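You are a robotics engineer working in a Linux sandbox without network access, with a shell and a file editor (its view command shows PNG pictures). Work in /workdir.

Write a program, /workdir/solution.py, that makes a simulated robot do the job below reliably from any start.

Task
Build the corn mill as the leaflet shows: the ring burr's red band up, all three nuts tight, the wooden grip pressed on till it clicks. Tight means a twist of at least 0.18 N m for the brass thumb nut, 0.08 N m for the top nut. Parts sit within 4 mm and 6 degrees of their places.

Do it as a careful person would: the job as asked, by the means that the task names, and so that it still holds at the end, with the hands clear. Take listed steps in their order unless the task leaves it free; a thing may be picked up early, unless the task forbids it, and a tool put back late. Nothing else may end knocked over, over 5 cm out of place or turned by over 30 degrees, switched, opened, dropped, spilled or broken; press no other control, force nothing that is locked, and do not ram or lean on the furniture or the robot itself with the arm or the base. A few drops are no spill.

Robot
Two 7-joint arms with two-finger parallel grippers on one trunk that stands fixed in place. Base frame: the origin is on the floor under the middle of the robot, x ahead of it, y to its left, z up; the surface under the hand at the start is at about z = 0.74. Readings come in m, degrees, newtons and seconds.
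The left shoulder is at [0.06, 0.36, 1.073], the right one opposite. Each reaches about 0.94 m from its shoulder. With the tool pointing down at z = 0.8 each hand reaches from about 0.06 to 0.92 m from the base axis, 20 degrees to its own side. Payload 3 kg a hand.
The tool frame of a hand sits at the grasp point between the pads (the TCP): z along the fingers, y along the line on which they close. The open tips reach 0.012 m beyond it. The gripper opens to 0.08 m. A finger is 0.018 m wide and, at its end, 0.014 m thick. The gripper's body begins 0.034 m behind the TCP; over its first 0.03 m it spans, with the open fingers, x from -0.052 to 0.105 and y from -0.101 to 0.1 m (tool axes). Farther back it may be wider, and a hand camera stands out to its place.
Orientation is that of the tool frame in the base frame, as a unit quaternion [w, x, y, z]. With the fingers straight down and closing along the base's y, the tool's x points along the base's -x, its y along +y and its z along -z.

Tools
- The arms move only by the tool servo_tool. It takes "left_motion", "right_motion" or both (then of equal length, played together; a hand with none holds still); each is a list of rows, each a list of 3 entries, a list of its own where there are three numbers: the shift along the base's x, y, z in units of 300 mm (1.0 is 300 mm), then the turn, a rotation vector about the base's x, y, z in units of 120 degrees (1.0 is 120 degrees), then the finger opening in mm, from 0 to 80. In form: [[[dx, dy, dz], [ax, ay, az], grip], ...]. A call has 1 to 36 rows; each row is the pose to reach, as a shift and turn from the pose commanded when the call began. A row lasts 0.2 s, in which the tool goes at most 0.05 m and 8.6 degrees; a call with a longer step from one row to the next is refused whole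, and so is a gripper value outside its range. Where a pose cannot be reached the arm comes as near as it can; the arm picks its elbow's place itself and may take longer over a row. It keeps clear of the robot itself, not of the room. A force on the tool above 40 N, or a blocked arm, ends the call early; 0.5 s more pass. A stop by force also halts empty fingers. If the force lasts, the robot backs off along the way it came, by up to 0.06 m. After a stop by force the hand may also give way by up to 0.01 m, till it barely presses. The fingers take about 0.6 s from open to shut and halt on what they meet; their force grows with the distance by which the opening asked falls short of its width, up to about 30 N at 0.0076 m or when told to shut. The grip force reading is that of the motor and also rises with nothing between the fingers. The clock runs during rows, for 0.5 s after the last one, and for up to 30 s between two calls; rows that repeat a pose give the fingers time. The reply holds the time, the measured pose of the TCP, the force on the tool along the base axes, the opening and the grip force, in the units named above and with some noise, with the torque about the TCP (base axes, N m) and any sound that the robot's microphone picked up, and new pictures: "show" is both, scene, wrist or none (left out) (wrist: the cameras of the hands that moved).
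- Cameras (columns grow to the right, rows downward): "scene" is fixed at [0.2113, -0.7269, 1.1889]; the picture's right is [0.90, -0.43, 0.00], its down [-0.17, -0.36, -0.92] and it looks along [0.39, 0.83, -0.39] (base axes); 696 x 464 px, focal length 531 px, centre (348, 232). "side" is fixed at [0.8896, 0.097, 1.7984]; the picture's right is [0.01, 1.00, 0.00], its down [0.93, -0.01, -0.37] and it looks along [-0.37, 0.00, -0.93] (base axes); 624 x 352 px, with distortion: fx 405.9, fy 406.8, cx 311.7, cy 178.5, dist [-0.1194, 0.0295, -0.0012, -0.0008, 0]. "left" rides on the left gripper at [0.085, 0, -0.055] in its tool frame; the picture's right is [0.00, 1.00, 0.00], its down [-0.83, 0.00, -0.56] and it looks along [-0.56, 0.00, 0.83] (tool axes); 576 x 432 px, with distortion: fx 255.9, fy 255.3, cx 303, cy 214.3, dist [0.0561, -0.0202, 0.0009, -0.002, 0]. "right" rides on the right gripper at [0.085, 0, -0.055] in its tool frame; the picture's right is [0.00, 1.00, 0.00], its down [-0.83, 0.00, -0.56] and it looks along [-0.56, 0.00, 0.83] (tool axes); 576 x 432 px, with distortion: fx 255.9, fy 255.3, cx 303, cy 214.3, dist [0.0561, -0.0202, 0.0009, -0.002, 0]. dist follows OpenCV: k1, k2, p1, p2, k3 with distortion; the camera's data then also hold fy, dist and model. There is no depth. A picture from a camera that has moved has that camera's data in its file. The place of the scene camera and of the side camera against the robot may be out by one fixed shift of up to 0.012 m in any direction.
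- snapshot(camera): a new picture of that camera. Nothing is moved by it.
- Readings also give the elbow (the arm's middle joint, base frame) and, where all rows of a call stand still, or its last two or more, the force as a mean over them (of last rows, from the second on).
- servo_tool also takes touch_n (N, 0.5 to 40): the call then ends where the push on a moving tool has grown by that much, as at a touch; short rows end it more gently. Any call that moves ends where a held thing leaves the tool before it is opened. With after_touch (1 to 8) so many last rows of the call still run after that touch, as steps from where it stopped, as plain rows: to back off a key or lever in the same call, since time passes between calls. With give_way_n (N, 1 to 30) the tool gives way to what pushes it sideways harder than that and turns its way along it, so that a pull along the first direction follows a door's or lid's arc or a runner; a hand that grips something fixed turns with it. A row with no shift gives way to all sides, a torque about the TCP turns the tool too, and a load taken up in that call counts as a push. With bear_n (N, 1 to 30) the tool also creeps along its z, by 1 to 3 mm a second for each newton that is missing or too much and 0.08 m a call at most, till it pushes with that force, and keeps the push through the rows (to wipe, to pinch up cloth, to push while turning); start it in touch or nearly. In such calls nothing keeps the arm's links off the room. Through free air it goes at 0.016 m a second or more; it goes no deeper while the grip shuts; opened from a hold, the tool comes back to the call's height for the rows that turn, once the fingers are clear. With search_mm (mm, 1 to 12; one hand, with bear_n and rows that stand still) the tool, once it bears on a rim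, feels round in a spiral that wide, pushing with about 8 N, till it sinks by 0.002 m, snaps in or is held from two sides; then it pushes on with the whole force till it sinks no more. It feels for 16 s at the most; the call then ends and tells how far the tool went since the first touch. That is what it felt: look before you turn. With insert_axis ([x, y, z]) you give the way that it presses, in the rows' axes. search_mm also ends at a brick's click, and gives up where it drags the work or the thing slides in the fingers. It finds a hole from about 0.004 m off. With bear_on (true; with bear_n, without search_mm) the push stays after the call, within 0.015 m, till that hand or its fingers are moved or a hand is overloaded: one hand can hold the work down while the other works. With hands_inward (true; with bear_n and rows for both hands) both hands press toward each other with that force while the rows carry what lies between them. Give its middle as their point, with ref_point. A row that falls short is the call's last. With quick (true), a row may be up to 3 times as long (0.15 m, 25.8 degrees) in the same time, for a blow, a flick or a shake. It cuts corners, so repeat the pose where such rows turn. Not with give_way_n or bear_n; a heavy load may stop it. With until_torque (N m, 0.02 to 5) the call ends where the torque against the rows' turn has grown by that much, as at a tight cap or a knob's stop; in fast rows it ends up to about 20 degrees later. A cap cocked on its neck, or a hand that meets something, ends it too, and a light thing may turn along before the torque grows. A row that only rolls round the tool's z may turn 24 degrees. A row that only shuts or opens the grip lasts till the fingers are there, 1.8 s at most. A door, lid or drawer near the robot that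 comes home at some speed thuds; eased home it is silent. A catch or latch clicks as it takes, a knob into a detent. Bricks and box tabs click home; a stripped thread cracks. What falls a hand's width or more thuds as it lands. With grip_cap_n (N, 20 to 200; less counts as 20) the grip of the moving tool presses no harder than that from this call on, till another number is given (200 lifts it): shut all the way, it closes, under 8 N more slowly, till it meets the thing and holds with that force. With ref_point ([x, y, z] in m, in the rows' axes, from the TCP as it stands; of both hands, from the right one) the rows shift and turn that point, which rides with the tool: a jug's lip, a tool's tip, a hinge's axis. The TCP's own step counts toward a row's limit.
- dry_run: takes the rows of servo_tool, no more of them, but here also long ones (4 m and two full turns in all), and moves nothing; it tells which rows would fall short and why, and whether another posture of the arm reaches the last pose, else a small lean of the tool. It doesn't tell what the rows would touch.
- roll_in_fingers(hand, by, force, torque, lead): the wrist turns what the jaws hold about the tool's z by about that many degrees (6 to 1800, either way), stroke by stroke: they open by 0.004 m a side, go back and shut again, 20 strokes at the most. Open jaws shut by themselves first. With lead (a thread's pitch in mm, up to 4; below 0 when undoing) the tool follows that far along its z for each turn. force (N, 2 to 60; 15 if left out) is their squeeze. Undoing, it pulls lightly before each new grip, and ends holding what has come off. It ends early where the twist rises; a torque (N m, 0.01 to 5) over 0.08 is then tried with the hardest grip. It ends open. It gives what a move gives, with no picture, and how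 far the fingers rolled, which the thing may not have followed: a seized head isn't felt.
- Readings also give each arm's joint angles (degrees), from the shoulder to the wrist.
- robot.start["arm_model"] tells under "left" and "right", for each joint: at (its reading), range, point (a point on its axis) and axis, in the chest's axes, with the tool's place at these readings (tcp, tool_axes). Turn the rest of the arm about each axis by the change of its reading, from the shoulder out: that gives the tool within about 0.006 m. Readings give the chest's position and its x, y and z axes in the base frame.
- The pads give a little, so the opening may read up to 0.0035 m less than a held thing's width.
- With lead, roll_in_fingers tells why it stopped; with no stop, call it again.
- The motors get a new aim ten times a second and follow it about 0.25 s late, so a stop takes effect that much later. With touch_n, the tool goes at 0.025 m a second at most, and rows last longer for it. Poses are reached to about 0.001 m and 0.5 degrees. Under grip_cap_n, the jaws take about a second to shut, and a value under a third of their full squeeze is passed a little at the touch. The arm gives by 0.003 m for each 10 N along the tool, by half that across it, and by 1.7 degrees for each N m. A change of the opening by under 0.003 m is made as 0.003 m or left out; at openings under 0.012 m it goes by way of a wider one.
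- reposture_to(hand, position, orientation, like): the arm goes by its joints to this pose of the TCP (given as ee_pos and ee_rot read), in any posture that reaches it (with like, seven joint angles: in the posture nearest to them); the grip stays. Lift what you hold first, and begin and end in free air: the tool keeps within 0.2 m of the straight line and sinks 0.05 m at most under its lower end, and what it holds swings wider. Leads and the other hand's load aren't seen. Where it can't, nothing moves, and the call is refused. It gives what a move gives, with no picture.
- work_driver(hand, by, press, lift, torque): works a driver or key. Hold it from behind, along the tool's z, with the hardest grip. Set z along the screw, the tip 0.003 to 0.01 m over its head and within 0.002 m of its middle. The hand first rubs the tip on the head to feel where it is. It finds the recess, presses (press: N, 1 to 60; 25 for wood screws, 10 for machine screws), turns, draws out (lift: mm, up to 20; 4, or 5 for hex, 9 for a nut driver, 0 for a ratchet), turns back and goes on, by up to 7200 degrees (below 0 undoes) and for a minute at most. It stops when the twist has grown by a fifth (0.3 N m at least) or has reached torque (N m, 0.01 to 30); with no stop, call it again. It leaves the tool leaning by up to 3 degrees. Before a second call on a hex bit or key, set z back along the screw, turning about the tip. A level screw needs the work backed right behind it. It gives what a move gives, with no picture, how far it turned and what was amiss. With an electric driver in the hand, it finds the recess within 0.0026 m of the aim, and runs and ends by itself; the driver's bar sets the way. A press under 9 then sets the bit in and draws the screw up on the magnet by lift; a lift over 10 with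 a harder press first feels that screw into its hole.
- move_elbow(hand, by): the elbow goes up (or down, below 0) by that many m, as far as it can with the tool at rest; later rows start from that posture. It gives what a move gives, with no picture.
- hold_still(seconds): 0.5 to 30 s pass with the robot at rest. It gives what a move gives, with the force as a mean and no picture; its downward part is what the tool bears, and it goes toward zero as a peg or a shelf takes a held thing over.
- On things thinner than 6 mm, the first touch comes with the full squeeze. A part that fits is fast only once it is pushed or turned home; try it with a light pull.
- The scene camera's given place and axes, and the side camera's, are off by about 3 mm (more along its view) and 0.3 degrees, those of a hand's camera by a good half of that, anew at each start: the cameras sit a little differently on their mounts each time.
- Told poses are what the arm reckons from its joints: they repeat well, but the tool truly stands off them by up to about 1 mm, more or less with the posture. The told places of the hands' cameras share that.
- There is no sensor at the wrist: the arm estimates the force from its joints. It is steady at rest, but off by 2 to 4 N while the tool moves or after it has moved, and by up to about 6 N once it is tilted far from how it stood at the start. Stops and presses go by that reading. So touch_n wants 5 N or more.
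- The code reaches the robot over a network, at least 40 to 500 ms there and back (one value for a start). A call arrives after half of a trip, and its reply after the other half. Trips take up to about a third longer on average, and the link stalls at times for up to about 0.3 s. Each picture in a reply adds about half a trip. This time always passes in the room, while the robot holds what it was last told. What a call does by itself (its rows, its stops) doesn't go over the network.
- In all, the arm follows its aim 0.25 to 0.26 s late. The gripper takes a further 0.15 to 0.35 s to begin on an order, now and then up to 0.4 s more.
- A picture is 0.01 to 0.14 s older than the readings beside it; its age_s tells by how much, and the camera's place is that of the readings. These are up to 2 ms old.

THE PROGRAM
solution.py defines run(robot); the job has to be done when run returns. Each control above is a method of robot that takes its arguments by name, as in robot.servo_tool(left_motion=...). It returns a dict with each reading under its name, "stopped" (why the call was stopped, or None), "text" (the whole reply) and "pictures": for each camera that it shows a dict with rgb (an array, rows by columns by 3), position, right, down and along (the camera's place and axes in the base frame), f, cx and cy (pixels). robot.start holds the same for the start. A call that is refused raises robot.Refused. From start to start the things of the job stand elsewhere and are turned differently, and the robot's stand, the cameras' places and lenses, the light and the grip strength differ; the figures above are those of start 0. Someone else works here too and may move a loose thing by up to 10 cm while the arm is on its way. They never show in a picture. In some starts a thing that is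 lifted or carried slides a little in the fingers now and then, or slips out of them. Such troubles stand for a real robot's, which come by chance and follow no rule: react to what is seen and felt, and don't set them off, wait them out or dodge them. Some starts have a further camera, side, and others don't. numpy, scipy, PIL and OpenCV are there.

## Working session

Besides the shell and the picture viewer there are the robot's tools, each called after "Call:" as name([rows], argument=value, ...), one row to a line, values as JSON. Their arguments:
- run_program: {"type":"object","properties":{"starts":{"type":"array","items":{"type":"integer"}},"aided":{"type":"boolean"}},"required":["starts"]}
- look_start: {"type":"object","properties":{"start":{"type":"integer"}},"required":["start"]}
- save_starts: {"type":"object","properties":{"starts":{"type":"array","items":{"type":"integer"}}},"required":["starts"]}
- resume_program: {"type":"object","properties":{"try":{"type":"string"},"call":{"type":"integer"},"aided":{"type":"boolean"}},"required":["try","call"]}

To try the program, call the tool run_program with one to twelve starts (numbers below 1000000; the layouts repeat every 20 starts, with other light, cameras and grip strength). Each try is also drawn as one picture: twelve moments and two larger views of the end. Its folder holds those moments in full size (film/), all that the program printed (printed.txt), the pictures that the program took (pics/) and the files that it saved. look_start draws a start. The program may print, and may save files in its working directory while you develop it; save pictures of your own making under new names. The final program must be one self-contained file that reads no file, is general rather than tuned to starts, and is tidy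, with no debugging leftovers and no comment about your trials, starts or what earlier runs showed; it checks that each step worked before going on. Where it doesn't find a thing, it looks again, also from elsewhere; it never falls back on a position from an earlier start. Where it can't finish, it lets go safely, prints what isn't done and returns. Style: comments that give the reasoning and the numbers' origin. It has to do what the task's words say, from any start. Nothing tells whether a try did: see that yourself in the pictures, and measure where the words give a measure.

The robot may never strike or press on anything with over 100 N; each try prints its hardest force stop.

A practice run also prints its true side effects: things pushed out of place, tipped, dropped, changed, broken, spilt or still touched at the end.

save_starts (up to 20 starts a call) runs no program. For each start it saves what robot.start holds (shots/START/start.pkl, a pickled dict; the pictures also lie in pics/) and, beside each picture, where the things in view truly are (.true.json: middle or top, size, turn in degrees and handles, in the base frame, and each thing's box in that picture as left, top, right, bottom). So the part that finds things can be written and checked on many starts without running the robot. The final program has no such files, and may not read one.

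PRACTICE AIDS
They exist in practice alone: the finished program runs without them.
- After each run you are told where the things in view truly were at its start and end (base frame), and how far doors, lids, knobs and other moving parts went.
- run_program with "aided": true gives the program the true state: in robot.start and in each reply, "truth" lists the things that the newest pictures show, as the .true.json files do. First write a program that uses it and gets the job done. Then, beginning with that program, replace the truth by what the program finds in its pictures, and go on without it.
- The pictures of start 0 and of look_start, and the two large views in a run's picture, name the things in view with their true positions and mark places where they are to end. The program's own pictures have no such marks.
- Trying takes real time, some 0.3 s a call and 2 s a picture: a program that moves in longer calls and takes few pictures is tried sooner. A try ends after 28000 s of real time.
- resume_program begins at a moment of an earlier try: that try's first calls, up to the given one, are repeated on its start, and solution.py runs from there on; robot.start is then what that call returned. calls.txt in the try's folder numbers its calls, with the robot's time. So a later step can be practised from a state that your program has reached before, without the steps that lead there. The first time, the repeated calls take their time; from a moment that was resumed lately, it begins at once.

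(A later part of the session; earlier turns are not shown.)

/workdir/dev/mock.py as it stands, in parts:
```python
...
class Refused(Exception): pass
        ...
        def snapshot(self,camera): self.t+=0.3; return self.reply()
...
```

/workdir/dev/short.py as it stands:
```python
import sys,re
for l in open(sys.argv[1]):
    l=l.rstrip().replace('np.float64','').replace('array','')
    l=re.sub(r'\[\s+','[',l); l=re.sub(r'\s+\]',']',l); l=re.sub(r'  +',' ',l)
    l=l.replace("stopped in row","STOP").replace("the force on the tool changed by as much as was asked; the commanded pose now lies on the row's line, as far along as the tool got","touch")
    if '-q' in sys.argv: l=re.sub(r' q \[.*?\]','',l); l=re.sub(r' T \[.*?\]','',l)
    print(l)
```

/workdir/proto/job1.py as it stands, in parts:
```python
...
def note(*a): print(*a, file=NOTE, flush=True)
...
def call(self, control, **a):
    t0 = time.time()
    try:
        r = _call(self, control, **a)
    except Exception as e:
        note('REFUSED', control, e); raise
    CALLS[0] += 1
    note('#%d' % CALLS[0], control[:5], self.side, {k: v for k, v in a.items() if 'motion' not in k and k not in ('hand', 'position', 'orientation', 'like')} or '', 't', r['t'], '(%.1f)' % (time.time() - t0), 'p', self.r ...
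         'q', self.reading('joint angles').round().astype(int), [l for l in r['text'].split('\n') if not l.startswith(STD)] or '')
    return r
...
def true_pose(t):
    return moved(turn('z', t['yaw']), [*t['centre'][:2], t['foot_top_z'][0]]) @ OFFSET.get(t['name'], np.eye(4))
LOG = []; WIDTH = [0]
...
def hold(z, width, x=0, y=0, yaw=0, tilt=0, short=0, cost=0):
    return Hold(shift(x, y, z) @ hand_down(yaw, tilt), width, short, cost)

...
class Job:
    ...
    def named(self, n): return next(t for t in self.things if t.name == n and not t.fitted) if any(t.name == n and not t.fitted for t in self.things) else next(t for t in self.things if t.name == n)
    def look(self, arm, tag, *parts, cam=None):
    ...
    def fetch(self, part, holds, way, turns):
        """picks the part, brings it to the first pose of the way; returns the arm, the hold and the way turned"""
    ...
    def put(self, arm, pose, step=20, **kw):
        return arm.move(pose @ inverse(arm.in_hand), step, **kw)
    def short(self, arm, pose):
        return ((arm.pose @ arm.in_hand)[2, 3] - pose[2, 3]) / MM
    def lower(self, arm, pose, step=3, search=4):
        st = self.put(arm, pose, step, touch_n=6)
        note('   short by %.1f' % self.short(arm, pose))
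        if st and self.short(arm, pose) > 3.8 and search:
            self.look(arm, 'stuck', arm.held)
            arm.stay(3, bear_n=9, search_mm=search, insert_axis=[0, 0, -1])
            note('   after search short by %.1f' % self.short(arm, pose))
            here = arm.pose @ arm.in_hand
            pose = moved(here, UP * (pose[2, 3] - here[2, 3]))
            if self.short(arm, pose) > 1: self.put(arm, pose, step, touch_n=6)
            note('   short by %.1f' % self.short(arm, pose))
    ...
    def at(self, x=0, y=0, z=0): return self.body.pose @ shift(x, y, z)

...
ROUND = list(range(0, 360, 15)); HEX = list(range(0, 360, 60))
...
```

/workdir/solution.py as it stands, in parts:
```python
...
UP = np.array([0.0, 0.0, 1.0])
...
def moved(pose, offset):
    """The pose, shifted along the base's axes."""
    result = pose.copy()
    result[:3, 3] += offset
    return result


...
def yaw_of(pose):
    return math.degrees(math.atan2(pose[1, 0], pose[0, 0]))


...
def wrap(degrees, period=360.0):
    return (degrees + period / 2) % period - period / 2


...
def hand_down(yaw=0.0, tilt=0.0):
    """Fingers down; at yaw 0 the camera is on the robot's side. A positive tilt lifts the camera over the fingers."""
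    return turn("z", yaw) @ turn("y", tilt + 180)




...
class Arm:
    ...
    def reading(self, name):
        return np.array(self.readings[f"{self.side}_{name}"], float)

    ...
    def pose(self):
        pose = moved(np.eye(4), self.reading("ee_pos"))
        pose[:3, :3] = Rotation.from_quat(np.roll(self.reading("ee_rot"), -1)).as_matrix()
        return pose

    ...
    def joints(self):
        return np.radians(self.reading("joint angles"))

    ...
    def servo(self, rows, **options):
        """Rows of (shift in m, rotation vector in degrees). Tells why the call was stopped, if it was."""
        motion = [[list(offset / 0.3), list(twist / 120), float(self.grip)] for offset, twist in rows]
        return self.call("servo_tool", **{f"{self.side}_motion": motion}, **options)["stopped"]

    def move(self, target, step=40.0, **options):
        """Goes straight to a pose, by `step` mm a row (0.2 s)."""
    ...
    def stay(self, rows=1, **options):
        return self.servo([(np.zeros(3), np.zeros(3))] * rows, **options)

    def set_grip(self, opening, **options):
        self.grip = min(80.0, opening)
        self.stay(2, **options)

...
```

```bash
cd /workdir && sed -n 303,313p runs/008_start0/calls.txt | cut -c1-200; python - <<'E'
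import pickle,numpy as np
s=pickle.load(open('shots/0/start.pkl','rb'))
print(s['arm_model']['left']['range'], s['arm_model']['right']['range'], s['arm_model']['right']['axis'])
E
python dev/short.py runs/008_start0/notes.txt | awk '/===== brass/,/===== spacer/' | grep -E "roll_|rolled|touch " | cut -c1-300
```

```text
303 739.9 s servo_tool
304 740.8 s servo_tool
305 740.9 s snapshot
306 742.9 s servo_tool
307 743.0 s snapshot
308 744.8 s servo_tool
309 744.9 s snapshot
310 748.5 s servo_tool
311 749.8 s reposture_to
312 752.6 s reposture_to
313 752.8 s snapshot
[[-164.0, 164.0], [-99.0, 99.0], [-164.0, 164.0], [6.0, 174.0], [-164.0, 164.0], [-33.0, 179.0], [-209.0, 119.0]] [[-164.0, 164.0], [-99.0, 99.0], [-164.0, 164.0], [6.0, 174.0], [-164.0, 164.0], [-33.0, 179.0], [-209.0, 119.0]] [[0.0, 0.0, 1.0], [-0.2097, 0.9778, 0.0], [-0.2155, -0.0462, 0.9754], [-0.329, 0.9439, -0.028], [0.8709, 0.2919, -0.3954], [-0.3177, 0.9482, 0.0001], [0.0003, 0.0002, -1.0]]
 LOOK 73 touch brass thumb nut [0.617, 0.086, 0.907] in body [-64.7 -0.1 159.] yaw 165 tilt 0 [0.899, 0.915]
#205 roll_ right {'by': 720, 'lead': 1.5, 'torque': 0.25} t 326.3 (64.0) p [0.616 0.0854 0.9125] F [0. -2. -1.5] T [0.24 0.08 -0.19] w 38.7 0.1 q [37 39 2 86 -1 56 46] ['fingers rolled: 720.0', 'strokes: 5']
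 LOOK 74 rolled brass thumb nut [0.616, 0.086, 0.901] in body [-63.7 -0. 154.] yaw 165 tilt 0 [0.894, 0.909]
 LOOK 74 rolled spindle [0.552, 0.092, 0.862] in body [0.6 0.7 50.] yaw 60 tilt 0 [0.79, 0.933]
#207 roll_ right {'by': 720, 'lead': 1.5, 'torque': 0.25} t 377.7 (56.3) p [0.6157 0.0855 0.91] F [-1.2 -2.3 -2.] T [0.16 -0.01 -0.17] w 38.7 0.0 q [36 39 4 85 -2 56 46] ['fingers rolled: 720.0', 'strokes: 5']
 LOOK 75 rolled brass thumb nut [0.616, 0.085, 0.899] in body [-63.8 1. 152.] yaw 165 tilt 0 [0.892, 0.907]
 LOOK 75 rolled spindle [0.553, 0.092, 0.862] in body [-0.4 0.6 50.] yaw 60 tilt 0 [0.79, 0.933]
#209 roll_ right {'by': 720, 'lead': 1.5, 'torque': 0.25} t 428.4 (65.7) p [0.6162 0.0853 0.9076] F [-1. -0.5 -1.9] T [0.05 0. -0.02] w 38.7 0.0 q [35 39 4 86 -1 55 46] ['fingers rolled: 720.0', 'strokes: 5']
 LOOK 76 rolled brass thumb nut [0.616, 0.085, 0.897] in body [-63.8 1. 150.] yaw 164 tilt 0 [0.89, 0.905]
 LOOK 76 rolled spindle [0.553, 0.092, 0.862] in body [-0.4 0.6 50.] yaw 60 tilt 0 [0.79, 0.933]
#211 roll_ right {'by': 720, 'lead': 1.5, 'torque': 0.25} t 453.7 (59.2) p [0.6168 0.0854 0.907] F [-1. -1. -1.3] T [0.11 -0.18 -0.16] w 39.0 0.0 q [27 40 14 86 -8 56 -3] ['fingers rolled: 166.0', 'strokes: 3', 'stopped: the twist at the wrist rose to the torque asked for']
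 LOOK 77 rolled brass thumb nut [0.616, 0.085, 0.897] in body [-63.8 1. 149.] yaw -20 tilt 0 [0.889, 0.905]
 LOOK 77 rolled spindle [0.553, 0.092, 0.862] in body [-0.4 0.6 50.] yaw 60 tilt 0 [0.79, 0.933]
 LOOK 87 touch brass thumb nut [0.489, 0.099, 0.903] in body [64. 0.3 156.] yaw 45 tilt 0 [0.896, 0.911]
#239 roll_ right {'by': 720, 'lead': 1.5, 'torque': 0.25} t 532.8 (106.5) p [0.4885 0.0989 0.9112] F [-0.3 0. -0.3] T [0.08 -0.03 -0.11] w 38.7 0.1 q [57 25 -10 109 6 47 50] ['fingers rolled: 720.0', 'strokes: 5']
 LOOK 88 rolled brass thumb nut [0.489, 0.099, 0.901] in body [64. 0.3 154.] yaw 44 tilt 0 [0.894, 0.909]
 LOOK 88 rolled spindle [0.553, 0.092, 0.862] in body [-0.4 0.6 50.] yaw 60 tilt 0 [0.79, 0.933]
#241 roll_ right {'by': 720, 'lead': 1.5, 'torque': 0.25} t 584.4 (110.0) p [0.4883 0.0988 0.9103] F [-2.6 -0.6 -2.4] T [0.09 -0.28 -0.05] w 38.7 0.1 q [58 26 -11 108 6 48 50] ['fingers rolled: 720.0', 'strokes: 5']
 LOOK 89 rolled brass thumb nut [0.488, 0.099, 0.899] in body [65. 0.4 152.] yaw 44 tilt 0 [0.892, 0.907]
 LOOK 89 rolled spindle [0.552, 0.093, 0.862] in body [0.7 -0.3 50.] yaw 61 tilt 0 [0.79, 0.933]
#243 roll_ right {'by': 720, 'lead': 1.5, 'torque': 0.25} t 647.0 (149.4) p [0.4882 0.0987 0.9089] F [-0.6 -1.3 -1.] T [0. -0.05 -0.08] w 38.5 0.1 q [51 26 -4 108 2 48 -12] ['fingers rolled: 622.0', 'strokes: 6', 'stopped: it turns too hard, or the strokes slip, at about 0.24 N m']
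 LOOK 90 rolled brass thumb nut [0.488, 0.098, 0.897] in body [64.9 1.4 150.] yaw 79 tilt 0 [0.89, 0.905]
 LOOK 90 rolled spindle [0.552, 0.093, 0.862] in body [0.7 -0.3 50.] yaw 61 tilt 0 [0.79, 0.933]
#245 roll_ right {'by': 720, 'lead': 1.5, 'torque': 0.25} t 660.1 (29.4) p [0.4882 0.0988 0.9088] F [-0.3 -1.6 -0.5] T [0.14 -0.02 -0.07] w 38.7 0.0 q [52 26 -6 108 3 48 -1] ['fingers rolled: 1.0', 'strokes: 2', 'stopped: the twist at the wrist rose to the torque asked for']
 LOOK 91 rolled brass thumb nut [0.488, 0.099, 0.897] in body [65. 0.4 150.] yaw 67 tilt 0 [0.89, 0.905]
 LOOK 91 rolled spindle [0.552, 0.093, 0.862] in body [0.7 -0.3 50.] yaw 61 tilt 0 [0.79, 0.933]
```

```bash
cd /workdir && cat > proto/exp_top.py <<'E'

def run(robot):
    j = Job(robot)
    part = j.named('top nut'); sp = j.named('spindle'); cr = j.named('crank')
    way = [j.at(0, 0, 193 + 25), j.at(0, 0, 193 + 6), j.at(0, 0, 180)]
    arm, h, way = j.fetch(part, [hold(16, 25)], way, ROUND)
    j.put(arm, way[1]); j.put(arm, way[1]); j.look(arm, 'entry', part)
    j.put(arm, way[2], 1.5, touch_n=5); note('   short by %.1f' % j.short(arm, way[2]))
    j.look(arm, 'touch', part, sp, cr)
    centre = arm.pose[:3, 3].copy()
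    def spin(deg, step=24, **kw):
        n = max(1, math.ceil(abs(deg) / step))
        return arm.servo([(np.zeros(3), np.array([0, 0, -deg * (k + 1) / n])) for k in range(n)], **kw)
    def back():
        z = arm.pose[2, 3]
        arm.set_grip(34)
        spin(-170 - np.degrees(arm.joints[6]))
        p = moved(hand_down(yaw_of(arm.pose) + 180), [centre[0], centre[1], z])
        arm.move(p)
        arm.set_grip(0)
    for k in range(12):
        back()
        st = spin(240, bear_n=(5, 10, 15)[min(k, 2)], until_torque=0.1)
        j.look(arm, 'rolled', part, sp, cr, j.body)
        if st: note('STOPPED', st)
E
cat src/[abcd]_*.py proto/job1.py proto/exp_top.py > solution.py
```

```text
(no output)
```

Call:
resume_program(try="008_start0", call=309, aided=true)

```text
start 0: the program ran to its end; ended at 881 s after 94 calls; force stops 0; side effects: cm top is still touched; picture: runs/010_start0/film.png
truly, at the start (base frame, m): mill body middle [0.555, 0.115, 0.82], turned 174.0 degrees; meal drawer middle [0.473, 0.332, 0.758], turned -72.0 degrees; spindle middle [0.64, 0.309, 0.818], turned -86.0 degrees; cone burr middle [0.687, 0.221, 0.754], turned -90.0 degrees; ring burr middle [0.667, 0.418, 0.754], turned -93.0 degrees; copper hopper middle [0.506, 0.472, 0.765], turned 157.0 degrees; bridge middle [0.735, -0.196, 0.746], turned 172.0 degrees; spacer middle [0.716, -0.02, 0.75], turned 178.0 degrees; crank middle [0.677, -0.281, 0.751], turned -18.0 degrees; brass thumb nut middle [0.64, -0.114, 0.747], turned -38.0 degrees; brass thumb nut middle [0.403, 0.014, 0.747], turned -115.0 degrees; top nut middle [0.533, -0.339, 0.75], turned 128.0 degrees; wooden grip middle [0.514, -0.11, 0.756], turned -75.0 degrees; peg block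 middle [0.64, 0.309, 0.75], turned -86.0 degrees; mill leaflet middle [0.875, 0.091, 0.873], turned -89.0 degrees
truly, at the end (base frame, m): mill body middle [0.554, 0.115, 0.82], turned 175.0 degrees; meal drawer middle [0.555, 0.117, 0.772], turned 175.0 degrees; spindle middle [0.553, 0.093, 0.862], turned -129.0 degrees; cone burr middle [0.552, 0.092, 0.823], turned 53.0 degrees; ring burr middle [0.552, 0.092, 0.821], turned -141.0 degrees; copper hopper middle [0.554, 0.091, 0.852], turned 174.0 degrees; bridge middle [0.553, 0.093, 0.884], turned 174.0 degrees; spacer middle [0.553, 0.094, 0.9], turned 26.0 degrees; crank middle [0.514, 0.101, 0.919], turned 170.0 degrees; brass thumb nut middle [0.616, 0.086, 0.897], turned 155.0 degrees; brass thumb nut middle [0.488, 0.098, 0.897], turned -118.0 degrees; top nut middle [0.553, 0.094, 0.932], turned -142.0 degrees; wooden grip middle [0.514, -0.11, 0.756], turned -75.0 degrees; peg block middle [0.64, 0.308, 0.75], turned -86.0 degrees; mill leaflet middle [0.875, 0.091, 0.873], turned -89.0 degrees
```

```bash
cd /workdir; python dev/short.py runs/010_start0/notes.txt | grep -E "until_torque|rolled|touch |STOPPED" | grep -v "mill body" | sed -e 's/LOOK [0-9]* //' -e 's/\[0\.[0-9]*, -\?0\.[0-9]*, 0\.[0-9]*\] in body//' | cut -c1-380
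```

```text
 touch top nut  [-0.3 -0.4 187.] yaw -0 tilt 0 [0.927, 0.947]
 touch spindle  [-0.3 -0.4 50.] yaw 59 tilt 0 [0.79, 0.933]
 touch crank  [2. 0.1 164.] yaw -2 tilt 4 [0.904, 0.933]
#25 servo right {'bear_n': 5, 'until_torque': 0.1} t 781.0 (15.8) p [0.5523 0.0925 0.9422] F [-2.5 -2. 4.] T [-0.08 -0.19 -0.13] w 24.7 29.9 q [62 31 -23 98 14 55 60]
 rolled top nut  [-0.3 -0.4 186.] yaw 119 tilt 0 [0.926, 0.946]
 rolled spindle  [-0.3 -0.4 50.] yaw 54 tilt 0 [0.79, 0.933]
 rolled crank  [1. 0. 164.] yaw -2 tilt 4 [0.904, 0.933]
#31 servo right {'bear_n': 10, 'until_torque': 0.1} t 791.8 (17.1) p [0.5526 0.0935 0.941] F [-0.3 -1.2 -1.4] T [0.2 -0.03 -0.04] w 25.2 30.2 q [54 29 -13 98 7 53 36] ['STOP 9 (right hand): the torque grew by the amount asked; the commanded pose is now the measured one']
 rolled top nut  [-0.2 -1.4 185.] yaw -84 tilt 1 [0.925, 0.946]
 rolled spindle  [-0.3 -0.4 50.] yaw 55 tilt 1 [0.79, 0.933]
 rolled crank  [1. -0.6 164.] yaw -1 tilt 4 [0.904, 0.933]
STOPPED STOP 9 (right hand): the torque grew by the amount asked; the commanded pose is now the measured one
#37 servo right {'bear_n': 15, 'until_torque': 0.1} t 801.4 (15.2) p [0.5533 0.0932 0.9409] F [-1.7 -0.6 -0.7] T [0. -0.27 -0.07] w 25.2 30.2 q [40 29 3 98 -2 53 -35] ['STOP 6 (right hand): the torque grew by the amount asked; the commanded pose is now the measured one']
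 rolled top nut  [-1.4 0.5 185.] yaw 147 tilt 1 [0.925, 0.945]
 rolled spindle  [-0.4 0.6 50.] yaw 56 tilt 1 [0.79, 0.933]
 rolled crank  [1. 0. 164.] yaw -2 tilt 4 [0.904, 0.933]
STOPPED STOP 6 (right hand): the torque grew by the amount asked; the commanded pose is now the measured one
#43 servo right {'bear_n': 15, 'until_torque': 0.1} t 811.3 (18.0) p [0.553 0.0934 0.9397] F [0. -1.1 0.5] T [0.06 -0.03 -0.1] w 24.7 30.6 q [45 29 -3 98 1 52 10] ['STOP 8 (right hand): the torque grew by the amount asked; the commanded pose is now the measured one']
 rolled top nut  [-0.4 0.6 184.] yaw -37 tilt 0 [0.924, 0.945]
 rolled spindle  [-0.4 0.6 50.] yaw 55 tilt 0 [0.79, 0.933]
 rolled crank  [1. 0. 164.] yaw -2 tilt 4 [0.904, 0.933]
STOPPED STOP 8 (right hand): the torque grew by the amount asked; the commanded pose is now the measured one
#49 servo right {'bear_n': 15, 'until_torque': 0.1} t 821.0 (16.7) p [0.553 0.0943 0.9397] F [-1.4 -2.9 0.] T [0.35 -0.2 -0.05] w 24.7 30.1 q [40 28 3 99 -2 52 -14] ['STOP 7 (right hand): the torque grew by the amount asked; the commanded pose is now the measured one']
 rolled top nut  [-1.2 -1.5 184.] yaw 169 tilt 1 [0.924, 0.944]
 rolled spindle  [-0.3 -0.4 50.] yaw 54 tilt 1 [0.79, 0.933]
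 rolled crank  [1.1 -1.6 164.] yaw -1 tilt 4 [0.904, 0.933]
STOPPED STOP 7 (right hand): the torque grew by the amount asked; the commanded pose is now the measured one
#55 servo right {'bear_n': 15, 'until_torque': 0.1} t 829.5 (7.9) p [0.552 0.0943 0.9397] F [-0.4 -2.5 -0.8] T [0.16 0.02 0.06] w 25.0 29.9 q [26 30 20 98 -13 53 -103] ['STOP 3 (right hand): the torque grew by the amount asked; the commanded pose is now the measured one']
 rolled top nut  [-1.2 -1.5 184.] yaw 108 tilt 1 [0.924, 0.944]
 rolled spindle  [-0.3 -0.4 50.] yaw 57 tilt 1 [0.79, 0.933]
 rolled crank  [1.1 -1.6 164.] yaw -1 tilt 4 [0.904, 0.933]
STOPPED STOP 3 (right hand): the torque grew by the amount asked; the commanded pose is now the measured one
#61 servo right {'bear_n': 15, 'until_torque': 0.1} t 839.7 (20.1) p [0.5537 0.0924 0.938] F [-2.3 -1.5 0.5] T [0.17 -0.21 -0.08] w 25.2 30.0 q [46 29 -4 98 2 53 45] ['STOP 10 (right hand): the torque grew by the amount asked; the commanded pose is now the measured one']
 rolled top nut  [-0.4 0.6 183.] yaw -116 tilt 0 [0.923, 0.943]
 rolled spindle  [-0.4 0.6 50.] yaw 56 tilt 0 [0.79, 0.933]
 rolled crank  [1.1 0.7 164.] yaw -3 tilt 4 [0.904, 0.933]
STOPPED STOP 10 (right hand): the torque grew by the amount asked; the commanded pose is now the measured one
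#67 servo right {'bear_n': 15, 'until_torque': 0.1} t 849.7 (18.8) p [0.554 0.0925 0.9366] F [-1. -5.4 15.3] T [-0.3 0.09 -0.16] w 25.2 29.8 q [49 30 -7 98 4 54 69]
 rolled top nut  [-2.3 -0.6 182.] yaw 2 tilt 1 [0.922, 0.943]
 rolled spindle  [-1.3 -0.5 50.] yaw 53 tilt 1 [0.79, 0.933]
 rolled crank  [0.1 0.6 164.] yaw -3 tilt 4 [0.904, 0.933]
#73 servo right {'bear_n': 15, 'until_torque': 0.1} t 858.1 (6.3) p [0.5544 0.0944 0.9359] F [-1.1 -2.4 -0.2] T [0.05 0.01 -0.1] w 25.2 29.0 q [18 33 29 98 -19 54 -125] ['STOP 3 (right hand): the torque grew by the amount asked; the commanded pose is now the measured one']
 rolled top nut  [-1.2 -1.5 182.] yaw 150 tilt 1 [0.922, 0.943]
 rolled spindle  [-1.3 -0.5 50.] yaw -126 tilt 1 [0.79, 0.933]
 rolled crank  [-3.6 -1.1 163.] yaw 178 tilt 5 [0.903, 0.933]
STOPPED STOP 3 (right hand): the torque grew by the amount asked; the commanded pose is now the measured one
#79 servo right {'bear_n': 15, 'until_torque': 0.1} t 864.2 (4.4) p [0.5533 0.093 0.9358] F [-1.2 -2.5 -0.8] T [0.27 -0.11 -0.12] w 25.0 30.4 q [12 34 36 97 -23 56 -158] ['STOP 2 (right hand): the torque grew by the amount asked; the commanded pose is now the measured one']
 rolled top nut  [-2.2 -1.6 182.] yaw 140 tilt 1 [0.922, 0.943]
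 rolled spindle  [-1.3 -0.5 50.] yaw -119 tilt 1 [0.79, 0.933]
 rolled crank  [-3.6 -1.1 163.] yaw 178 tilt 5 [0.903, 0.933]
STOPPED STOP 2 (right hand): the torque grew by the amount asked; the commanded pose is now the measured one
#85 servo right {'bear_n': 15, 'until_torque': 0.1} t 872.8 (15.8) p [0.5548 0.0931 0.9339] F [2.3 -5. 13.2] T [0.17 -0.05 -0.06] w 25.2 29.5 q [44 29 -2 98 1 52 56]
 rolled top nut  [-0.2 -1.4 182.] yaw -101 tilt 0 [0.922, 0.942]
 rolled spindle  [-0.3 -0.4 50.] yaw -122 tilt 1 [0.79, 0.933]
 rolled crank  [-2.6 -0.9 163.] yaw 178 tilt 5 [0.903, 0.933]
#91 servo right {'bear_n': 15, 'until_torque': 0.1} t 881.0 (3.0) p [0.5524 0.0936 0.9342] F [-2. -1.9 0.1] T [-0.04 -0.22 -0.24] w 25.2 30.3 q [13 34 34 98 -23 55 -136] ['STOP 2 (right hand): the torque grew by the amount asked; the commanded pose is now the measured one']
 rolled top nut  [-1.2 -1.5 181.] yaw 44 tilt 1 [0.921, 0.942]
 rolled spindle  [-1.3 -0.5 50.] yaw 57 tilt 1 [0.79, 0.933]
 rolled crank  [0.4 -1.7 163.] yaw -4 tilt 5 [0.903, 0.934]
STOPPED STOP 2 (right hand): the torque grew by the amount asked; the commanded pose is now the measured one
```

```bash
cd /workdir && python dev/short.py runs/010_start0/notes.txt | grep -E "^#(6[2-9]|7[0-3]|8[6-9]|9.) " | cut -c1-220
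```

```text
#63 servo right t 841.4 (4.0) p [0.5537 0.0924 0.9379] F [-2.1 -1.5 -1.1] T [0.23 -0.16 -0.05] w 34.3 0.2 q [46 29 -4 98 2 53 45]
#64 servo right t 843.8 (3.3) p [0.5535 0.0926 0.9379] F [-0.1 -1.2 -1.7] T [0.14 -0.09 0.03] w 34.3 0.0 q [15 33 32 97 -21 56 -157]
#65 servo right t 844.7 (1.2) p [0.5522 0.0927 0.9376] F [-0.5 -1. -2.] T [0.16 0.08 0.02] w 34.3 0.0 q [16 33 32 97 -21 56 -156]
#66 servo right t 846.1 (3.8) p [0.5523 0.0926 0.9377] F [-0.9 -1.1 -1.7] T [0.17 0.12 -0.08] w 25.2 29.6 q [15 33 32 97 -20 56 -157]
#67 servo right {'bear_n': 15, 'until_torque': 0.1} t 849.7 (18.8) p [0.554 0.0925 0.9366] F [-1. -5.4 15.3] T [-0.3 0.09 -0.16] w 25.2 29.8 q [49 30 -7 98 4 54 69]
#69 servo right t 851.6 (5.3) p [0.554 0.0923 0.9367] F [0.1 -2. -2.3] T [0.05 0. -0.13] w 34.1 0.0 q [49 30 -7 98 4 54 69]
#70 servo right t 854.5 (10.0) p [0.5505 0.0902 0.9272] F [-8.5 -8.5 1.2] T [-0.01 0.14 -0.33] w 34.6 1.9 q [14 34 34 98 -22 55 -155]
#71 servo right t 855.3 (3.0) p [0.5542 0.0954 0.936] F [-1.5 -1. -1.2] T [0.17 -0.22 -0.21] w 34.1 0.0 q [14 34 34 97 -22 55 -154]
#72 servo right t 856.8 (4.3) p [0.5543 0.0947 0.9361] F [-1.2 -2.8 -1.1] T [0.06 -0.25 -0.13] w 25.2 29.9 q [14 34 34 97 -22 55 -154]
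#73 servo right {'bear_n': 15, 'until_torque': 0.1} t 858.1 (6.3) p [0.5544 0.0944 0.9359] F [-1.1 -2.4 -0.2] T [0.05 0.01 -0.1] w 25.2 29.0 q [18 33 29 98 -19 54 -125] ['STOP 3 (right hand): the torque grew by the amoun
#87 servo right t 874.9 (4.7) p [0.5548 0.093 0.934] F [-0.8 -2.8 -3.5] T [0.27 -0.04 -0.14] w 34.3 0.0 q [44 29 -2 98 1 52 56]
#88 servo right t 877.5 (6.6) p [0.552 0.0931 0.9242] F [-0.6 -2.1 -0.2] T [0.4 -0.02 -0.04] w 34.6 0.3 q [11 36 38 98 -26 55 -155]
#89 servo right t 878.4 (1.6) p [0.5517 0.0928 0.9344] F [-1.4 -2. -2.3] T [0.14 -0.22 -0.3] w 34.3 0.0 q [11 35 38 98 -26 56 -154]
#90 servo right t 879.9 (2.2) p [0.5518 0.0927 0.9344] F [-0.9 -2. -1.9] T [0.2 -0.2 -0.2] w 25.2 30.2 q [11 35 38 98 -26 56 -154]
#91 servo right {'bear_n': 15, 'until_torque': 0.1} t 881.0 (3.0) p [0.5524 0.0936 0.9342] F [-2. -1.9 0.1] T [-0.04 -0.22 -0.24] w 25.2 30.3 q [13 34 34 98 -23 55 -136] ['STOP 2 (right hand): the torque grew by the amou
```

```bash
cd /workdir
cat > proto/exp_top.py <<'E'

def run(robot):
    j = Job(robot)
    part = j.named('top nut'); sp = j.named('spindle'); cr = j.named('crank')
    way = [j.at(0, 0, 193 + 25), j.at(0, 0, 193 + 6), j.at(0, 0, 180)]
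    arm, h, way = j.fetch(part, [hold(16, 25)], way, ROUND)
    j.put(arm, way[1]); j.put(arm, way[1]); j.look(arm, 'entry', part)
    j.put(arm, way[2], 1.5, touch_n=5); note('   short by %.1f' % j.short(arm, way[2]))
    j.look(arm, 'touch', part, sp, cr)
    centre = arm.pose[:3, 3].copy()
    def rows(r, **kw):
        return arm.call('servo_tool', **{arm.side + '_motion': [[[0, 0, 0], [0, 0, -a / 120], g] for a, g in r]}, **kw)
    def spin(deg, step=24, **kw):
        n = max(1, math.ceil(abs(deg) / step))
        return rows([(deg * (k + 1) / n, arm.grip) for k in range(n)], **kw)
    def state(tag):
        r = robot.snapshot(camera=arm.side)
        t = {x['name']: x for x in r['truth']}
        n, s, c = t['top nut'], t['spindle'], t['crank']
        note('STATE', tag, 'tool %.0f' % yaw_of(arm.pose), 'nut', n['yaw'], 'z', n['foot_top_z'][0], 'sp', s['yaw'], s['foot_top_z'][0], 'rel %.0f' % wrap(n['yaw'] - s['yaw']), 'crank', c['yaw'], c['tilt'], 'F', arm.reading('contact_force'), 'T', arm.reading('torque'), 'tcp z', arm.pose[2, 3].round(4))
    def recentre(z):
        for k in range(2): arm.move(moved(hand_down(yaw_of(arm.pose) + 180), [centre[0], centre[1], z]))
    arm.set_grip(34); spin(-150 - np.degrees(arm.joints[6]))
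    for k in range(8):
        recentre(centre[2] - 0.0006 * k); arm.set_grip(0)
        rows([(24 * i, 0) for i in range(1, 11)] + [(240, 34)] * 2 + [(24 * i, 34) for i in range(9, -1, -1)], bear_n=8)
        arm.grip = 34
        state('stroke %d' % k)
    z = centre[2] - 0.0055
    for force in (8, 15, 22, 30, 30):
        recentre(z); arm.set_grip(0)
        arm.stay(12, bear_n=force); state('pressed %d' % force)
        for k in range(8):
            spin(24, 8, bear_n=force); state('F%d step %d' % (force, k))
        for k in range(8):
            if arm.reading('contact_force')[2] < 2: break
            arm.servo([(UP * 0.002, np.zeros(3))])
        arm.set_grip(34); arm.servo([(UP * 0.008, np.zeros(3))]); state('open')
        spin(-192)
    recentre(z); arm.set_grip(0)
    for k in range(8):
        spin(24, 8); state('F0 step %d' % k)
E
cat src/[abcd]_*.py proto/job1.py proto/exp_top.py > solution.py
```

```text
(no output)
```

Call:
resume_program(try="008_start0", call=309, aided=true)

```text
start 0: the program ran to its end; ended at 1002 s after 208 calls; force stops 7, the hardest at 40 N; side effects: none; picture: runs/011_start0/film.png
truly, at the start (base frame, m): mill body middle [0.555, 0.115, 0.82], turned 174.0 degrees; meal drawer middle [0.473, 0.332, 0.758], turned -72.0 degrees; spindle middle [0.64, 0.309, 0.818], turned -86.0 degrees; cone burr middle [0.687, 0.221, 0.754], turned -90.0 degrees; ring burr middle [0.667, 0.418, 0.754], turned -93.0 degrees; copper hopper middle [0.506, 0.472, 0.765], turned 157.0 degrees; bridge middle [0.735, -0.196, 0.746], turned 172.0 degrees; spacer middle [0.716, -0.02, 0.75], turned 178.0 degrees; crank middle [0.677, -0.281, 0.751], turned -18.0 degrees; brass thumb nut middle [0.64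, -0.114, 0.747], turned -38.0 degrees; brass thumb nut middle [0.403, 0.014, 0.747], turned -115.0 degrees; top nut middle [0.533, -0.339, 0.75], turned 128.0 degrees; wooden grip middle [0.514, -0.11, 0.756], turned -75.0 degrees; peg block middle [0.64, 0.309, 0.75], turned -86.0 degrees; mill leaflet middle [0.875, 0.091, 0.873], turned -89.0 degrees
truly, at the end (base frame, m): mill body middle [0.426, 0.257, 0.82], turned -110.0 degrees; meal drawer middle [0.422, 0.258, 0.772], turned -109.0 degrees; spindle middle [0.447, 0.249, 0.862], turned -83.0 degrees; ring burr middle [0.448, 0.249, 0.821], turned -66.0 degrees; copper hopper middle [0.448, 0.25, 0.852], turned -111.0 degrees; bridge middle [0.447, 0.25, 0.884], turned -110.0 degrees; spacer middle [0.447, 0.25, 0.9], turned -150.0 degrees; crank middle [0.452, 0.21, 0.915], turned -83.0 degrees; brass thumb nut middle [0.469, 0.309, 0.897], turned -130.0 degrees; brass thumb nut middle [0.425, 0.189, 0.897], turned -42.0 degrees; top nut middle [0.447, 0.249, 0.935], turned 11.0 degrees; wooden grip middle [0.514, -0.11, 0.756], turned -75.0 degrees; peg block middle [0.707, 0.297, 0.75], turned -96.0 degrees; mill leaflet middle [0.875, 0.091, 0.873], turned -89.0 degrees
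```

```bash
cd /workdir; python dev/short.py runs/011_start0/notes.txt | grep -E "STATE|STOP" | cut -c1-200
```

```text
#19 servo right {'touch_n': 5} t 772.9 (4.0) p [0.5517 0.0926 0.9427] F [-1.3 -1.4 -0.7] T [0.21 -0.18 0.05] w 25.2 29.9 q [40 28 4 98 -2 54 -130] ["STOP 12 (right hand): touch"]
STATE stroke 0 tool 14 nut 89.0 z 0.926 sp -17.0 0.79 rel 106 crank -26.0 6 F [-0.9 -3.3 9.4] T [0.21 0.01 -0.05] tcp z 0.9122
STATE stroke 1 tool 14 nut 97.0 z 0.925 sp -22.0 0.79 rel 119 crank -22.0 10 F [1.7 -9.9 4.7] T [0.58 0.04 -0.13] tcp z 0.9106
STATE stroke 2 tool 12 nut 32.0 z 0.934 sp -38.0 0.803 rel 70 crank -39.0 5 F [9.7 3.7 13.5] T [1.11 0.98 -0.96] tcp z 0.8956
STATE stroke 3 tool 14 nut 30.0 z 0.925 sp -64.0 0.79 rel 94 crank -64.0 10 F [-0.1 -0.8 -2.6] T [0.04 -0.04 -0.07] tcp z 0.8672
STATE stroke 4 tool 14 nut 0.0 z 0.925 sp -94.0 0.79 rel 94 crank -92.0 11 F [-1.1 -1. -2.1] T [0.1 -0.13 -0.06] tcp z 0.8606
STATE stroke 5 tool 14 nut -1.0 z 0.925 sp -94.0 0.79 rel 93 crank -92.0 11 F [-0.6 0.4 -2.1] T [0.05 -0.08 -0.13] tcp z 0.8605
STATE stroke 6 tool 14 nut -2.0 z 0.925 sp -95.0 0.79 rel 93 crank -94.0 11 F [-0.2 -0.8 -1.3] T [0.15 -0.05 -0.05] tcp z 0.8586
STATE stroke 7 tool 14 nut -2.0 z 0.925 sp -96.0 0.79 rel 94 crank -94.0 11 F [-0.5 -0.6 -2.8] T [0.06 -0.11 -0.03] tcp z 0.8581
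STATE pressed 8 tool 14 nut -2.0 z 0.925 sp -96.0 0.79 rel 94 crank -94.0 11 F [-1.2 -0.5 -1.] T [0.13 -0.01 0.04] tcp z 0.8916
STATE F8 step 0 tool -10 nut -2.0 z 0.925 sp -96.0 0.79 rel 94 crank -94.0 11 F [-0.8 -0.3 -0.7] T [0.16 -0.1 0.11] tcp z 0.8794
STATE F8 step 1 tool -34 nut -2.0 z 0.925 sp -96.0 0.79 rel 94 crank -94.0 11 F [-1. -2.1 -1.8] T [0.32 -0.06 -0.13] tcp z 0.8673
STATE F8 step 2 tool -58 nut -2.0 z 0.925 sp -96.0 0.79 rel 94 crank -94.0 11 F [-0.5 -1.3 -0.8] T [0.16 -0.16 0.04] tcp z 0.856
STATE F8 step 3 tool -82 nut -2.0 z 0.925 sp -95.0 0.79 rel 93 crank -95.0 11 F [-0.1 -1.6 -0.6] T [0.17 0.04 0.03] tcp z 0.8456
STATE F8 step 4 tool -106 nut -3.0 z 0.925 sp -97.0 0.79 rel 94 crank -96.0 10 F [2.7 -5. -0.1] T [0.52 0.19 0.2] tcp z 0.8334
STATE F8 step 5 tool -130 nut 1.0 z 0.925 sp -93.0 0.79 rel 94 crank -93.0 10 F [2. -11.3 0.3] T [0.65 0.26 0.46] tcp z 0.827
STATE F8 step 6 tool -154 nut 3.0 z 0.925 sp -91.0 0.79 rel 94 crank -91.0 10 F [0.7 -7. 1.2] T [0.52 0.06 0.23] tcp z 0.8214
STATE F8 step 7 tool -178 nut 3.0 z 0.925 sp -91.0 0.79 rel 94 crank -91.0 10 F [-1.5 -1.8 -0.7] T [0.35 -0.17 -0.01] tcp z 0.8135
STATE open tool -178 nut 3.0 z 0.925 sp -91.0 0.79 rel 94 crank -91.0 10 F [-0.8 -2. -0.8] T [0.28 -0.09 -0.07] tcp z 0.8217
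STATE pressed 15 tool 14 nut 1.0 z 0.925 sp -93.0 0.79 rel 94 crank -92.0 10 F [-1.8 -1.6 -1.3] T [0.23 -0.2 -0.03] tcp z 0.8656
STATE F15 step 0 tool -10 nut 1.0 z 0.925 sp -93.0 0.79 rel 94 crank -92.0 10 F [-0.8 -1.4 -1.9] T [0.14 -0.1 0.05] tcp z 0.8469
STATE F15 step 1 tool -35 nut 1.0 z 0.925 sp -93.0 0.79 rel 94 crank -92.0 10 F [-0.8 -0.5 -2.3] T [0.1 -0.04 0.04] tcp z 0.8289
STATE F15 step 2 tool -59 nut 1.0 z 0.925 sp -93.0 0.79 rel 94 crank -92.0 10 F [-1.2 -0.5 -2.] T [0.03 -0.02 0.02] tcp z 0.8112
STATE F15 step 3 tool -82 nut 1.0 z 0.925 sp -93.0 0.79 rel 94 crank -92.0 10 F [-1.3 -2.6 -1.4] T [0.37 -0.08 -0.01] tcp z 0.7933
#78 servo right {'bear_n': 15} t 901.6 (0.9) p [0.5522 0.0922 0.7877] F [0.6 -4.6 -1.3] T [0.32 0.16 0.14] w 0.0 0.1 q [23 46 22 97 -24 41 -34] ['stops so far: 1, the hardest at 40 N', 'STOP 3 (right 
STATE F15 step 4 tool -89 nut 1.0 z 0.925 sp -93.0 0.79 rel 94 crank -92.0 10 F [0.6 -4.6 -1.3] T [0.32 0.16 0.14] tcp z 0.7877
STATE F15 step 5 tool -112 nut 6.0 z 0.925 sp -87.0 0.79 rel 93 crank -87.0 10 F [-1.2 -13.7 4.6] T [1. 0.39 1.11] tcp z 0.7793
#80 servo right {'bear_n': 15} t 904.9 (3.2) p [0.5533 0.0923 0.7715] F [-2.1 -0.8 -1.7] T [0.17 -0.28 -0.18] w 0.0 0.1 q [30 47 14 98 -13 37 5] ['stops so far: 2, the hardest at 40 N', 'STOP 3 (right
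STATE F15 step 6 tool -135 nut 16.0 z 0.925 sp -77.0 0.79 rel 93 crank -77.0 10 F [-2.1 -0.8 -1.7] T [0.17 -0.28 -0.18] tcp z 0.7715
#81 servo right {'bear_n': 15} t 906.3 (1.7) p [0.5539 0.0889 0.7673] F [-0.9 -2.6 -1.5] T [0.4 -0.09 -0.11] w 0.0 0.2 q [30 46 13 99 -11 34 11] ['stops so far: 3, the hardest at 40 N', 'STOP 3 (right
STATE F15 step 7 tool -144 nut 17.0 z 0.925 sp -76.0 0.79 rel 93 crank -76.0 10 F [-0.9 -2.6 -1.5] T [0.4 -0.09 -0.11] tcp z 0.7673
STATE open tool -144 nut 17.0 z 0.925 sp -76.0 0.79 rel 93 crank -76.0 10 F [-1. -1.5 -1.2] T [0.26 -0.03 -0.11] tcp z 0.7749
STATE pressed 22 tool 48 nut 2.0 z 0.925 sp -91.0 0.79 rel 93 crank -91.0 10 F [-1.5 -1.4 0.1] T [0.15 -0.15 0.] tcp z 0.8653
STATE F22 step 0 tool 24 nut 2.0 z 0.925 sp -91.0 0.79 rel 93 crank -91.0 10 F [-0.5 -1.5 -1.4] T [0.19 -0.1 0.05] tcp z 0.8477
STATE F22 step 1 tool 0 nut 2.0 z 0.925 sp -91.0 0.79 rel 93 crank -91.0 10 F [-1.3 -0.6 -1.4] T [0.03 -0.15 0.] tcp z 0.8295
STATE F22 step 2 tool -24 nut 2.0 z 0.925 sp -91.0 0.79 rel 93 crank -91.0 10 F [-0.5 -0.5 -0.9] T [0.11 -0.12 -0.05] tcp z 0.8116
STATE F22 step 3 tool -48 nut 2.0 z 0.925 sp -91.0 0.79 rel 93 crank -91.0 10 F [-0.7 -1.1 -1.2] T [0.08 -0.16 -0.01] tcp z 0.7934
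STATE F22 step 4 tool -72 nut 2.0 z 0.925 sp -91.0 0.79 rel 93 crank -91.0 10 F [-2.1 -0.3 0.8] T [0.04 -0.2 -0.04] tcp z 0.7753
STATE F22 step 5 tool -96 nut 2.0 z 0.925 sp -91.0 0.79 rel 93 crank -91.0 10 F [-0.9 -0.8 -1.] T [0.12 -0.12 0.] tcp z 0.7574
STATE F22 step 6 tool -119 nut 6.0 z 0.925 sp -88.0 0.79 rel 94 crank -88.0 10 F [-2.7 -6.3 19.6] T [0.31 -0.09 0.63] tcp z 0.7527
#96 servo right {'bear_n': 22} t 930.4 (1.9) p [0.554 0.095 0.7529] F [-3. -0.7 0.2] T [-0.05 -0.2 0.01] w 9.9 0.1 q [31 49 12 96 -15 36 -5] ['stops so far: 4, the hardest at 40 N', 'STOP 3 (right han
STATE F22 step 7 tool -123 nut 8.0 z 0.925 sp -86.0 0.79 rel 94 crank -85.0 10 F [-3. -0.7 0.2] T [-0.05 -0.2 0.01] tcp z 0.7529
STATE open tool -123 nut 8.0 z 0.925 sp -86.0 0.79 rel 94 crank -85.0 10 F [-1.4 -0.9 -1.5] T [0.08 -0.13 -0.18] tcp z 0.76
STATE pressed 30 tool 69 nut 10.0 z 0.925 sp -84.0 0.79 rel 94 crank -84.0 10 F [-0.9 -0.8 -1.7] T [-0.01 -0.1 0.13] tcp z 0.8647
STATE F30 step 0 tool 45 nut 10.0 z 0.925 sp -84.0 0.79 rel 94 crank -84.0 10 F [-1.3 -1.2 -1.6] T [0.22 -0.25 -0.06] tcp z 0.8468
STATE F30 step 1 tool 20 nut 10.0 z 0.925 sp -84.0 0.79 rel 94 crank -84.0 10 F [-1.7 -1.5 -0.3] T [0.18 -0.14 -0.05] tcp z 0.8285
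STATE F30 step 2 tool -4 nut 10.0 z 0.925 sp -84.0 0.79 rel 94 crank -84.0 10 F [-1.5 -1. -1.9] T [-0.02 -0.21 -0.01] tcp z 0.8112
STATE F30 step 3 tool -27 nut 10.0 z 0.925 sp -84.0 0.79 rel 94 crank -84.0 10 F [-1.4 -2. 0.1] T [0.22 -0.16 -0.05] tcp z 0.7927
STATE F30 step 4 tool -51 nut 10.0 z 0.925 sp -84.0 0.79 rel 94 crank -84.0 10 F [-0.6 -1.9 -1.] T [0.15 -0.07 0.05] tcp z 0.7745
STATE F30 step 5 tool -75 nut 10.0 z 0.925 sp -84.0 0.79 rel 94 crank -84.0 10 F [-0.7 -1.4 -2.5] T [0.06 -0.15 -0.01] tcp z 0.7559
#110 servo right {'bear_n': 30} t 953.3 (0.7) p [0.5523 0.0917 0.7542] F [0.6 -0.9 -2.6] T [0.11 0.05 0.02] w 9.9 0.1 q [26 50 19 96 -24 38 -43] ['stops so far: 5, the hardest at 40 N', 'STOP 2 (right
STATE F30 step 6 tool -80 nut 10.0 z 0.925 sp -84.0 0.79 rel 94 crank -84.0 10 F [0.6 -0.9 -2.6] T [0.11 0.05 0.02] tcp z 0.7542
#111 servo right {'bear_n': 30} t 954.7 (0.6) p [0.5524 0.0912 0.7527] F [0.1 -1.8 -3.7] T [0.19 0.1 -0.13] w 0.0 0.0 q [26 50 18 96 -22 38 -37] ['stops so far: 6, the hardest at 40 N', 'STOP 3 (right
STATE F30 step 7 tool -87 nut 10.0 z 0.925 sp -84.0 0.79 rel 94 crank -84.0 10 F [0.1 -1.8 -3.7] T [0.19 0.1 -0.13] tcp z 0.7527
STATE open tool -87 nut 10.0 z 0.925 sp -84.0 0.79 rel 94 crank -84.0 10 F [-0.3 -2.4 -3.5] T [0.24 -0.07 -0.14] tcp z 0.7605
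STATE pressed 30 tool 105 nut 11.0 z 0.925 sp -83.0 0.79 rel 94 crank -83.0 10 F [-1.2 -0.7 -0.9] T [0.04 -0.1 0.] tcp z 0.8652
STATE F30 step 0 tool 81 nut 11.0 z 0.925 sp -83.0 0.79 rel 94 crank -83.0 10 F [-1.4 -1.6 -0.7] T [0.16 -0.12 0.07] tcp z 0.8476
STATE F30 step 1 tool 57 nut 11.0 z 0.925 sp -83.0 0.79 rel 94 crank -83.0 10 F [0. -0.8 -2.2] T [0.14 -0.08 0.12] tcp z 0.8292
STATE F30 step 2 tool 33 nut 11.0 z 0.925 sp -83.0 0.79 rel 94 crank -83.0 10 F [-0.6 -1.5 0.4] T [0.22 -0.12 0.09] tcp z 0.8116
STATE F30 step 3 tool 9 nut 11.0 z 0.925 sp -83.0 0.79 rel 94 crank -83.0 10 F [-1.3 -0.9 -0.8] T [0.1 -0.17 0.01] tcp z 0.7937
STATE F30 step 4 tool -15 nut 11.0 z 0.925 sp -83.0 0.79 rel 94 crank -83.0 10 F [-1.6 -1.9 -1.] T [0.11 -0.31 0.] tcp z 0.7752
STATE F30 step 5 tool -39 nut 11.0 z 0.925 sp -83.0 0.79 rel 94 crank -83.0 10 F [-0.5 -2.3 -2.] T [0.24 -0.02 -0.06] tcp z 0.7577
STATE F30 step 6 tool -63 nut 11.0 z 0.925 sp -83.0 0.79 rel 94 crank -83.0 10 F [-6.8 -9.5 25.5] T [-0.06 0.14 0.02] tcp z 0.7526
#126 servo right {'bear_n': 30} t 980.8 (0.7) p [0.5535 0.0912 0.7527] F [0.5 -2. -0.9] T [0.29 -0.03 -0.09] w 0.5 0.0 q [4 62 45 93 -54 50 -39] ['stops so far: 7, the hardest at 40 N', 'STOP 3 (right
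STATE F30 step 7 tool -70 nut 11.0 z 0.925 sp -83.0 0.79 rel 94 crank -83.0 10 F [0.5 -2. -0.9] T [0.29 -0.03 -0.09] tcp z 0.7527
STATE open tool -70 nut 11.0 z 0.925 sp -83.0 0.79 rel 94 crank -83.0 10 F [0.5 -2.6 -1.8] T [0.26 0.07 -0.02] tcp z 0.7599
STATE F0 step 0 tool 83 nut 11.0 z 0.925 sp -83.0 0.79 rel 94 crank -83.0 10 F [-1.2 -0.9 -1.6] T [0.08 -0.16 -0.09] tcp z 0.9367
STATE F0 step 1 tool 60 nut 11.0 z 0.925 sp -83.0 0.79 rel 94 crank -83.0 10 F [-0.9 -0.1 -0.9] T [0. -0.09 -0.08] tcp z 0.9367
STATE F0 step 2 tool 36 nut 11.0 z 0.925 sp -83.0 0.79 rel 94 crank -83.0 10 F [-1.2 -2.4 -1.6] T [0.27 -0.13 -0.03] tcp z 0.9371
STATE F0 step 3 tool 11 nut 11.0 z 0.925 sp -83.0 0.79 rel 94 crank -83.0 10 F [-0.5 -1. -1.5] T [0.13 0.06 -0.11] tcp z 0.937
STATE F0 step 4 tool -13 nut 11.0 z 0.925 sp -83.0 0.79 rel 94 crank -83.0 10 F [-0.7 -2.2 -2.5] T [0.24 -0.08 -0.02] tcp z 0.9374
STATE F0 step 5 tool -36 nut 11.0 z 0.925 sp -83.0 0.79 rel 94 crank -83.0 10 F [-2.7 -2.4 -2.5] T [0.28 -0.24 0.04] tcp z 0.937
STATE F0 step 6 tool -61 nut 11.0 z 0.925 sp -83.0 0.79 rel 94 crank -83.0 10 F [-1.7 -1.7 -2.9] T [0.11 -0.18 -0.11] tcp z 0.9371
STATE F0 step 7 tool -84 nut 11.0 z 0.925 sp -83.0 0.79 rel 94 crank -83.0 10 F [-1.7 -2.2 -1.7] T [0.25 -0.18 0.01] tcp z 0.9375
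```

```bash
cd /workdir
cat > proto/exp_top.py <<'E'

def run(robot):
    j = Job(robot)
    part = j.named('top nut'); sp = j.named('spindle'); cr = j.named('crank')
    way = [j.at(0, 0, 193 + 25), j.at(0, 0, 193 + 6), j.at(0, 0, 180)]
    arm, h, way = j.fetch(part, [hold(17, 25)], way, ROUND)
    j.put(arm, way[1]); j.put(arm, way[1]); j.look(arm, 'entry', part)
    j.put(arm, way[2], 1.5, touch_n=5); note('   short by %.1f' % j.short(arm, way[2]))
    j.look(arm, 'touch', part, sp, cr)
    centre = arm.pose[:3, 3].copy()
    def spin(deg, step=24, **kw):
        n = max(1, math.ceil(abs(deg) / step))
        r = arm.servo([(np.zeros(3), np.array([0, 0, -deg * (k + 1) / n])) for k in range(n)], **kw)
        assert arm.pose[2, 3] > 0.928
        return r
    def state(tag):
        r = robot.snapshot(camera=arm.side)
        t = {x['name']: x for x in r['truth']}
        n, s, c = t['top nut'], t['spindle'], t['crank']
        note('STATE', tag, 'tool %.0f' % yaw_of(arm.pose), 'nut', n['yaw'], 'z', n['foot_top_z'][0], 'sp', s['yaw'], s['foot_top_z'][0], 'rel %.0f' % wrap(n['yaw'] - s['yaw']), 'crank', c['yaw'], c['tilt'], 'F', arm.reading('contact_force'), 'T', arm.reading('torque'), 'tcp z', arm.pose[2, 3].round(4))
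    def recentre(z):
        for k in range(2): arm.move(moved(hand_down(yaw_of(arm.pose) + 180), [centre[0], centre[1], z]))
    def let_go():
        for k in range(10):
            if arm.reading('contact_force')[2] < 3: break
            arm.servo([(UP * max(0.0015, 0.0003 * arm.reading('contact_force')[2]), np.zeros(3))])
        arm.set_grip(36); arm.servo([(UP * 0.003, np.zeros(3))])
    arm.set_grip(36); spin(-150 - np.degrees(arm.joints[6]))
    for k in range(8):
        recentre(centre[2] - 0.0006 * k); arm.set_grip(0)
        spin(240, bear_n=8); state('stroke %d' % k)
        let_go(); spin(-240)
    z = centre[2] - 0.0055
    for force in (8, 15, 22, 30, 30):
        recentre(z); arm.set_grip(0)
        arm.stay(12, bear_n=force); state('pressed %d' % force)
        for k in range(8):
            spin(24, 8, bear_n=force); state('F%d step %d' % (force, k))
        let_go(); state('open')
        spin(-192)
    recentre(z); arm.set_grip(0)
    for k in range(8):
        spin(24, 8); state('F0 step %d' % k)
E
cat src/[abcd]_*.py proto/job1.py proto/exp_top.py > solution.py
```

```text
(no output)
```

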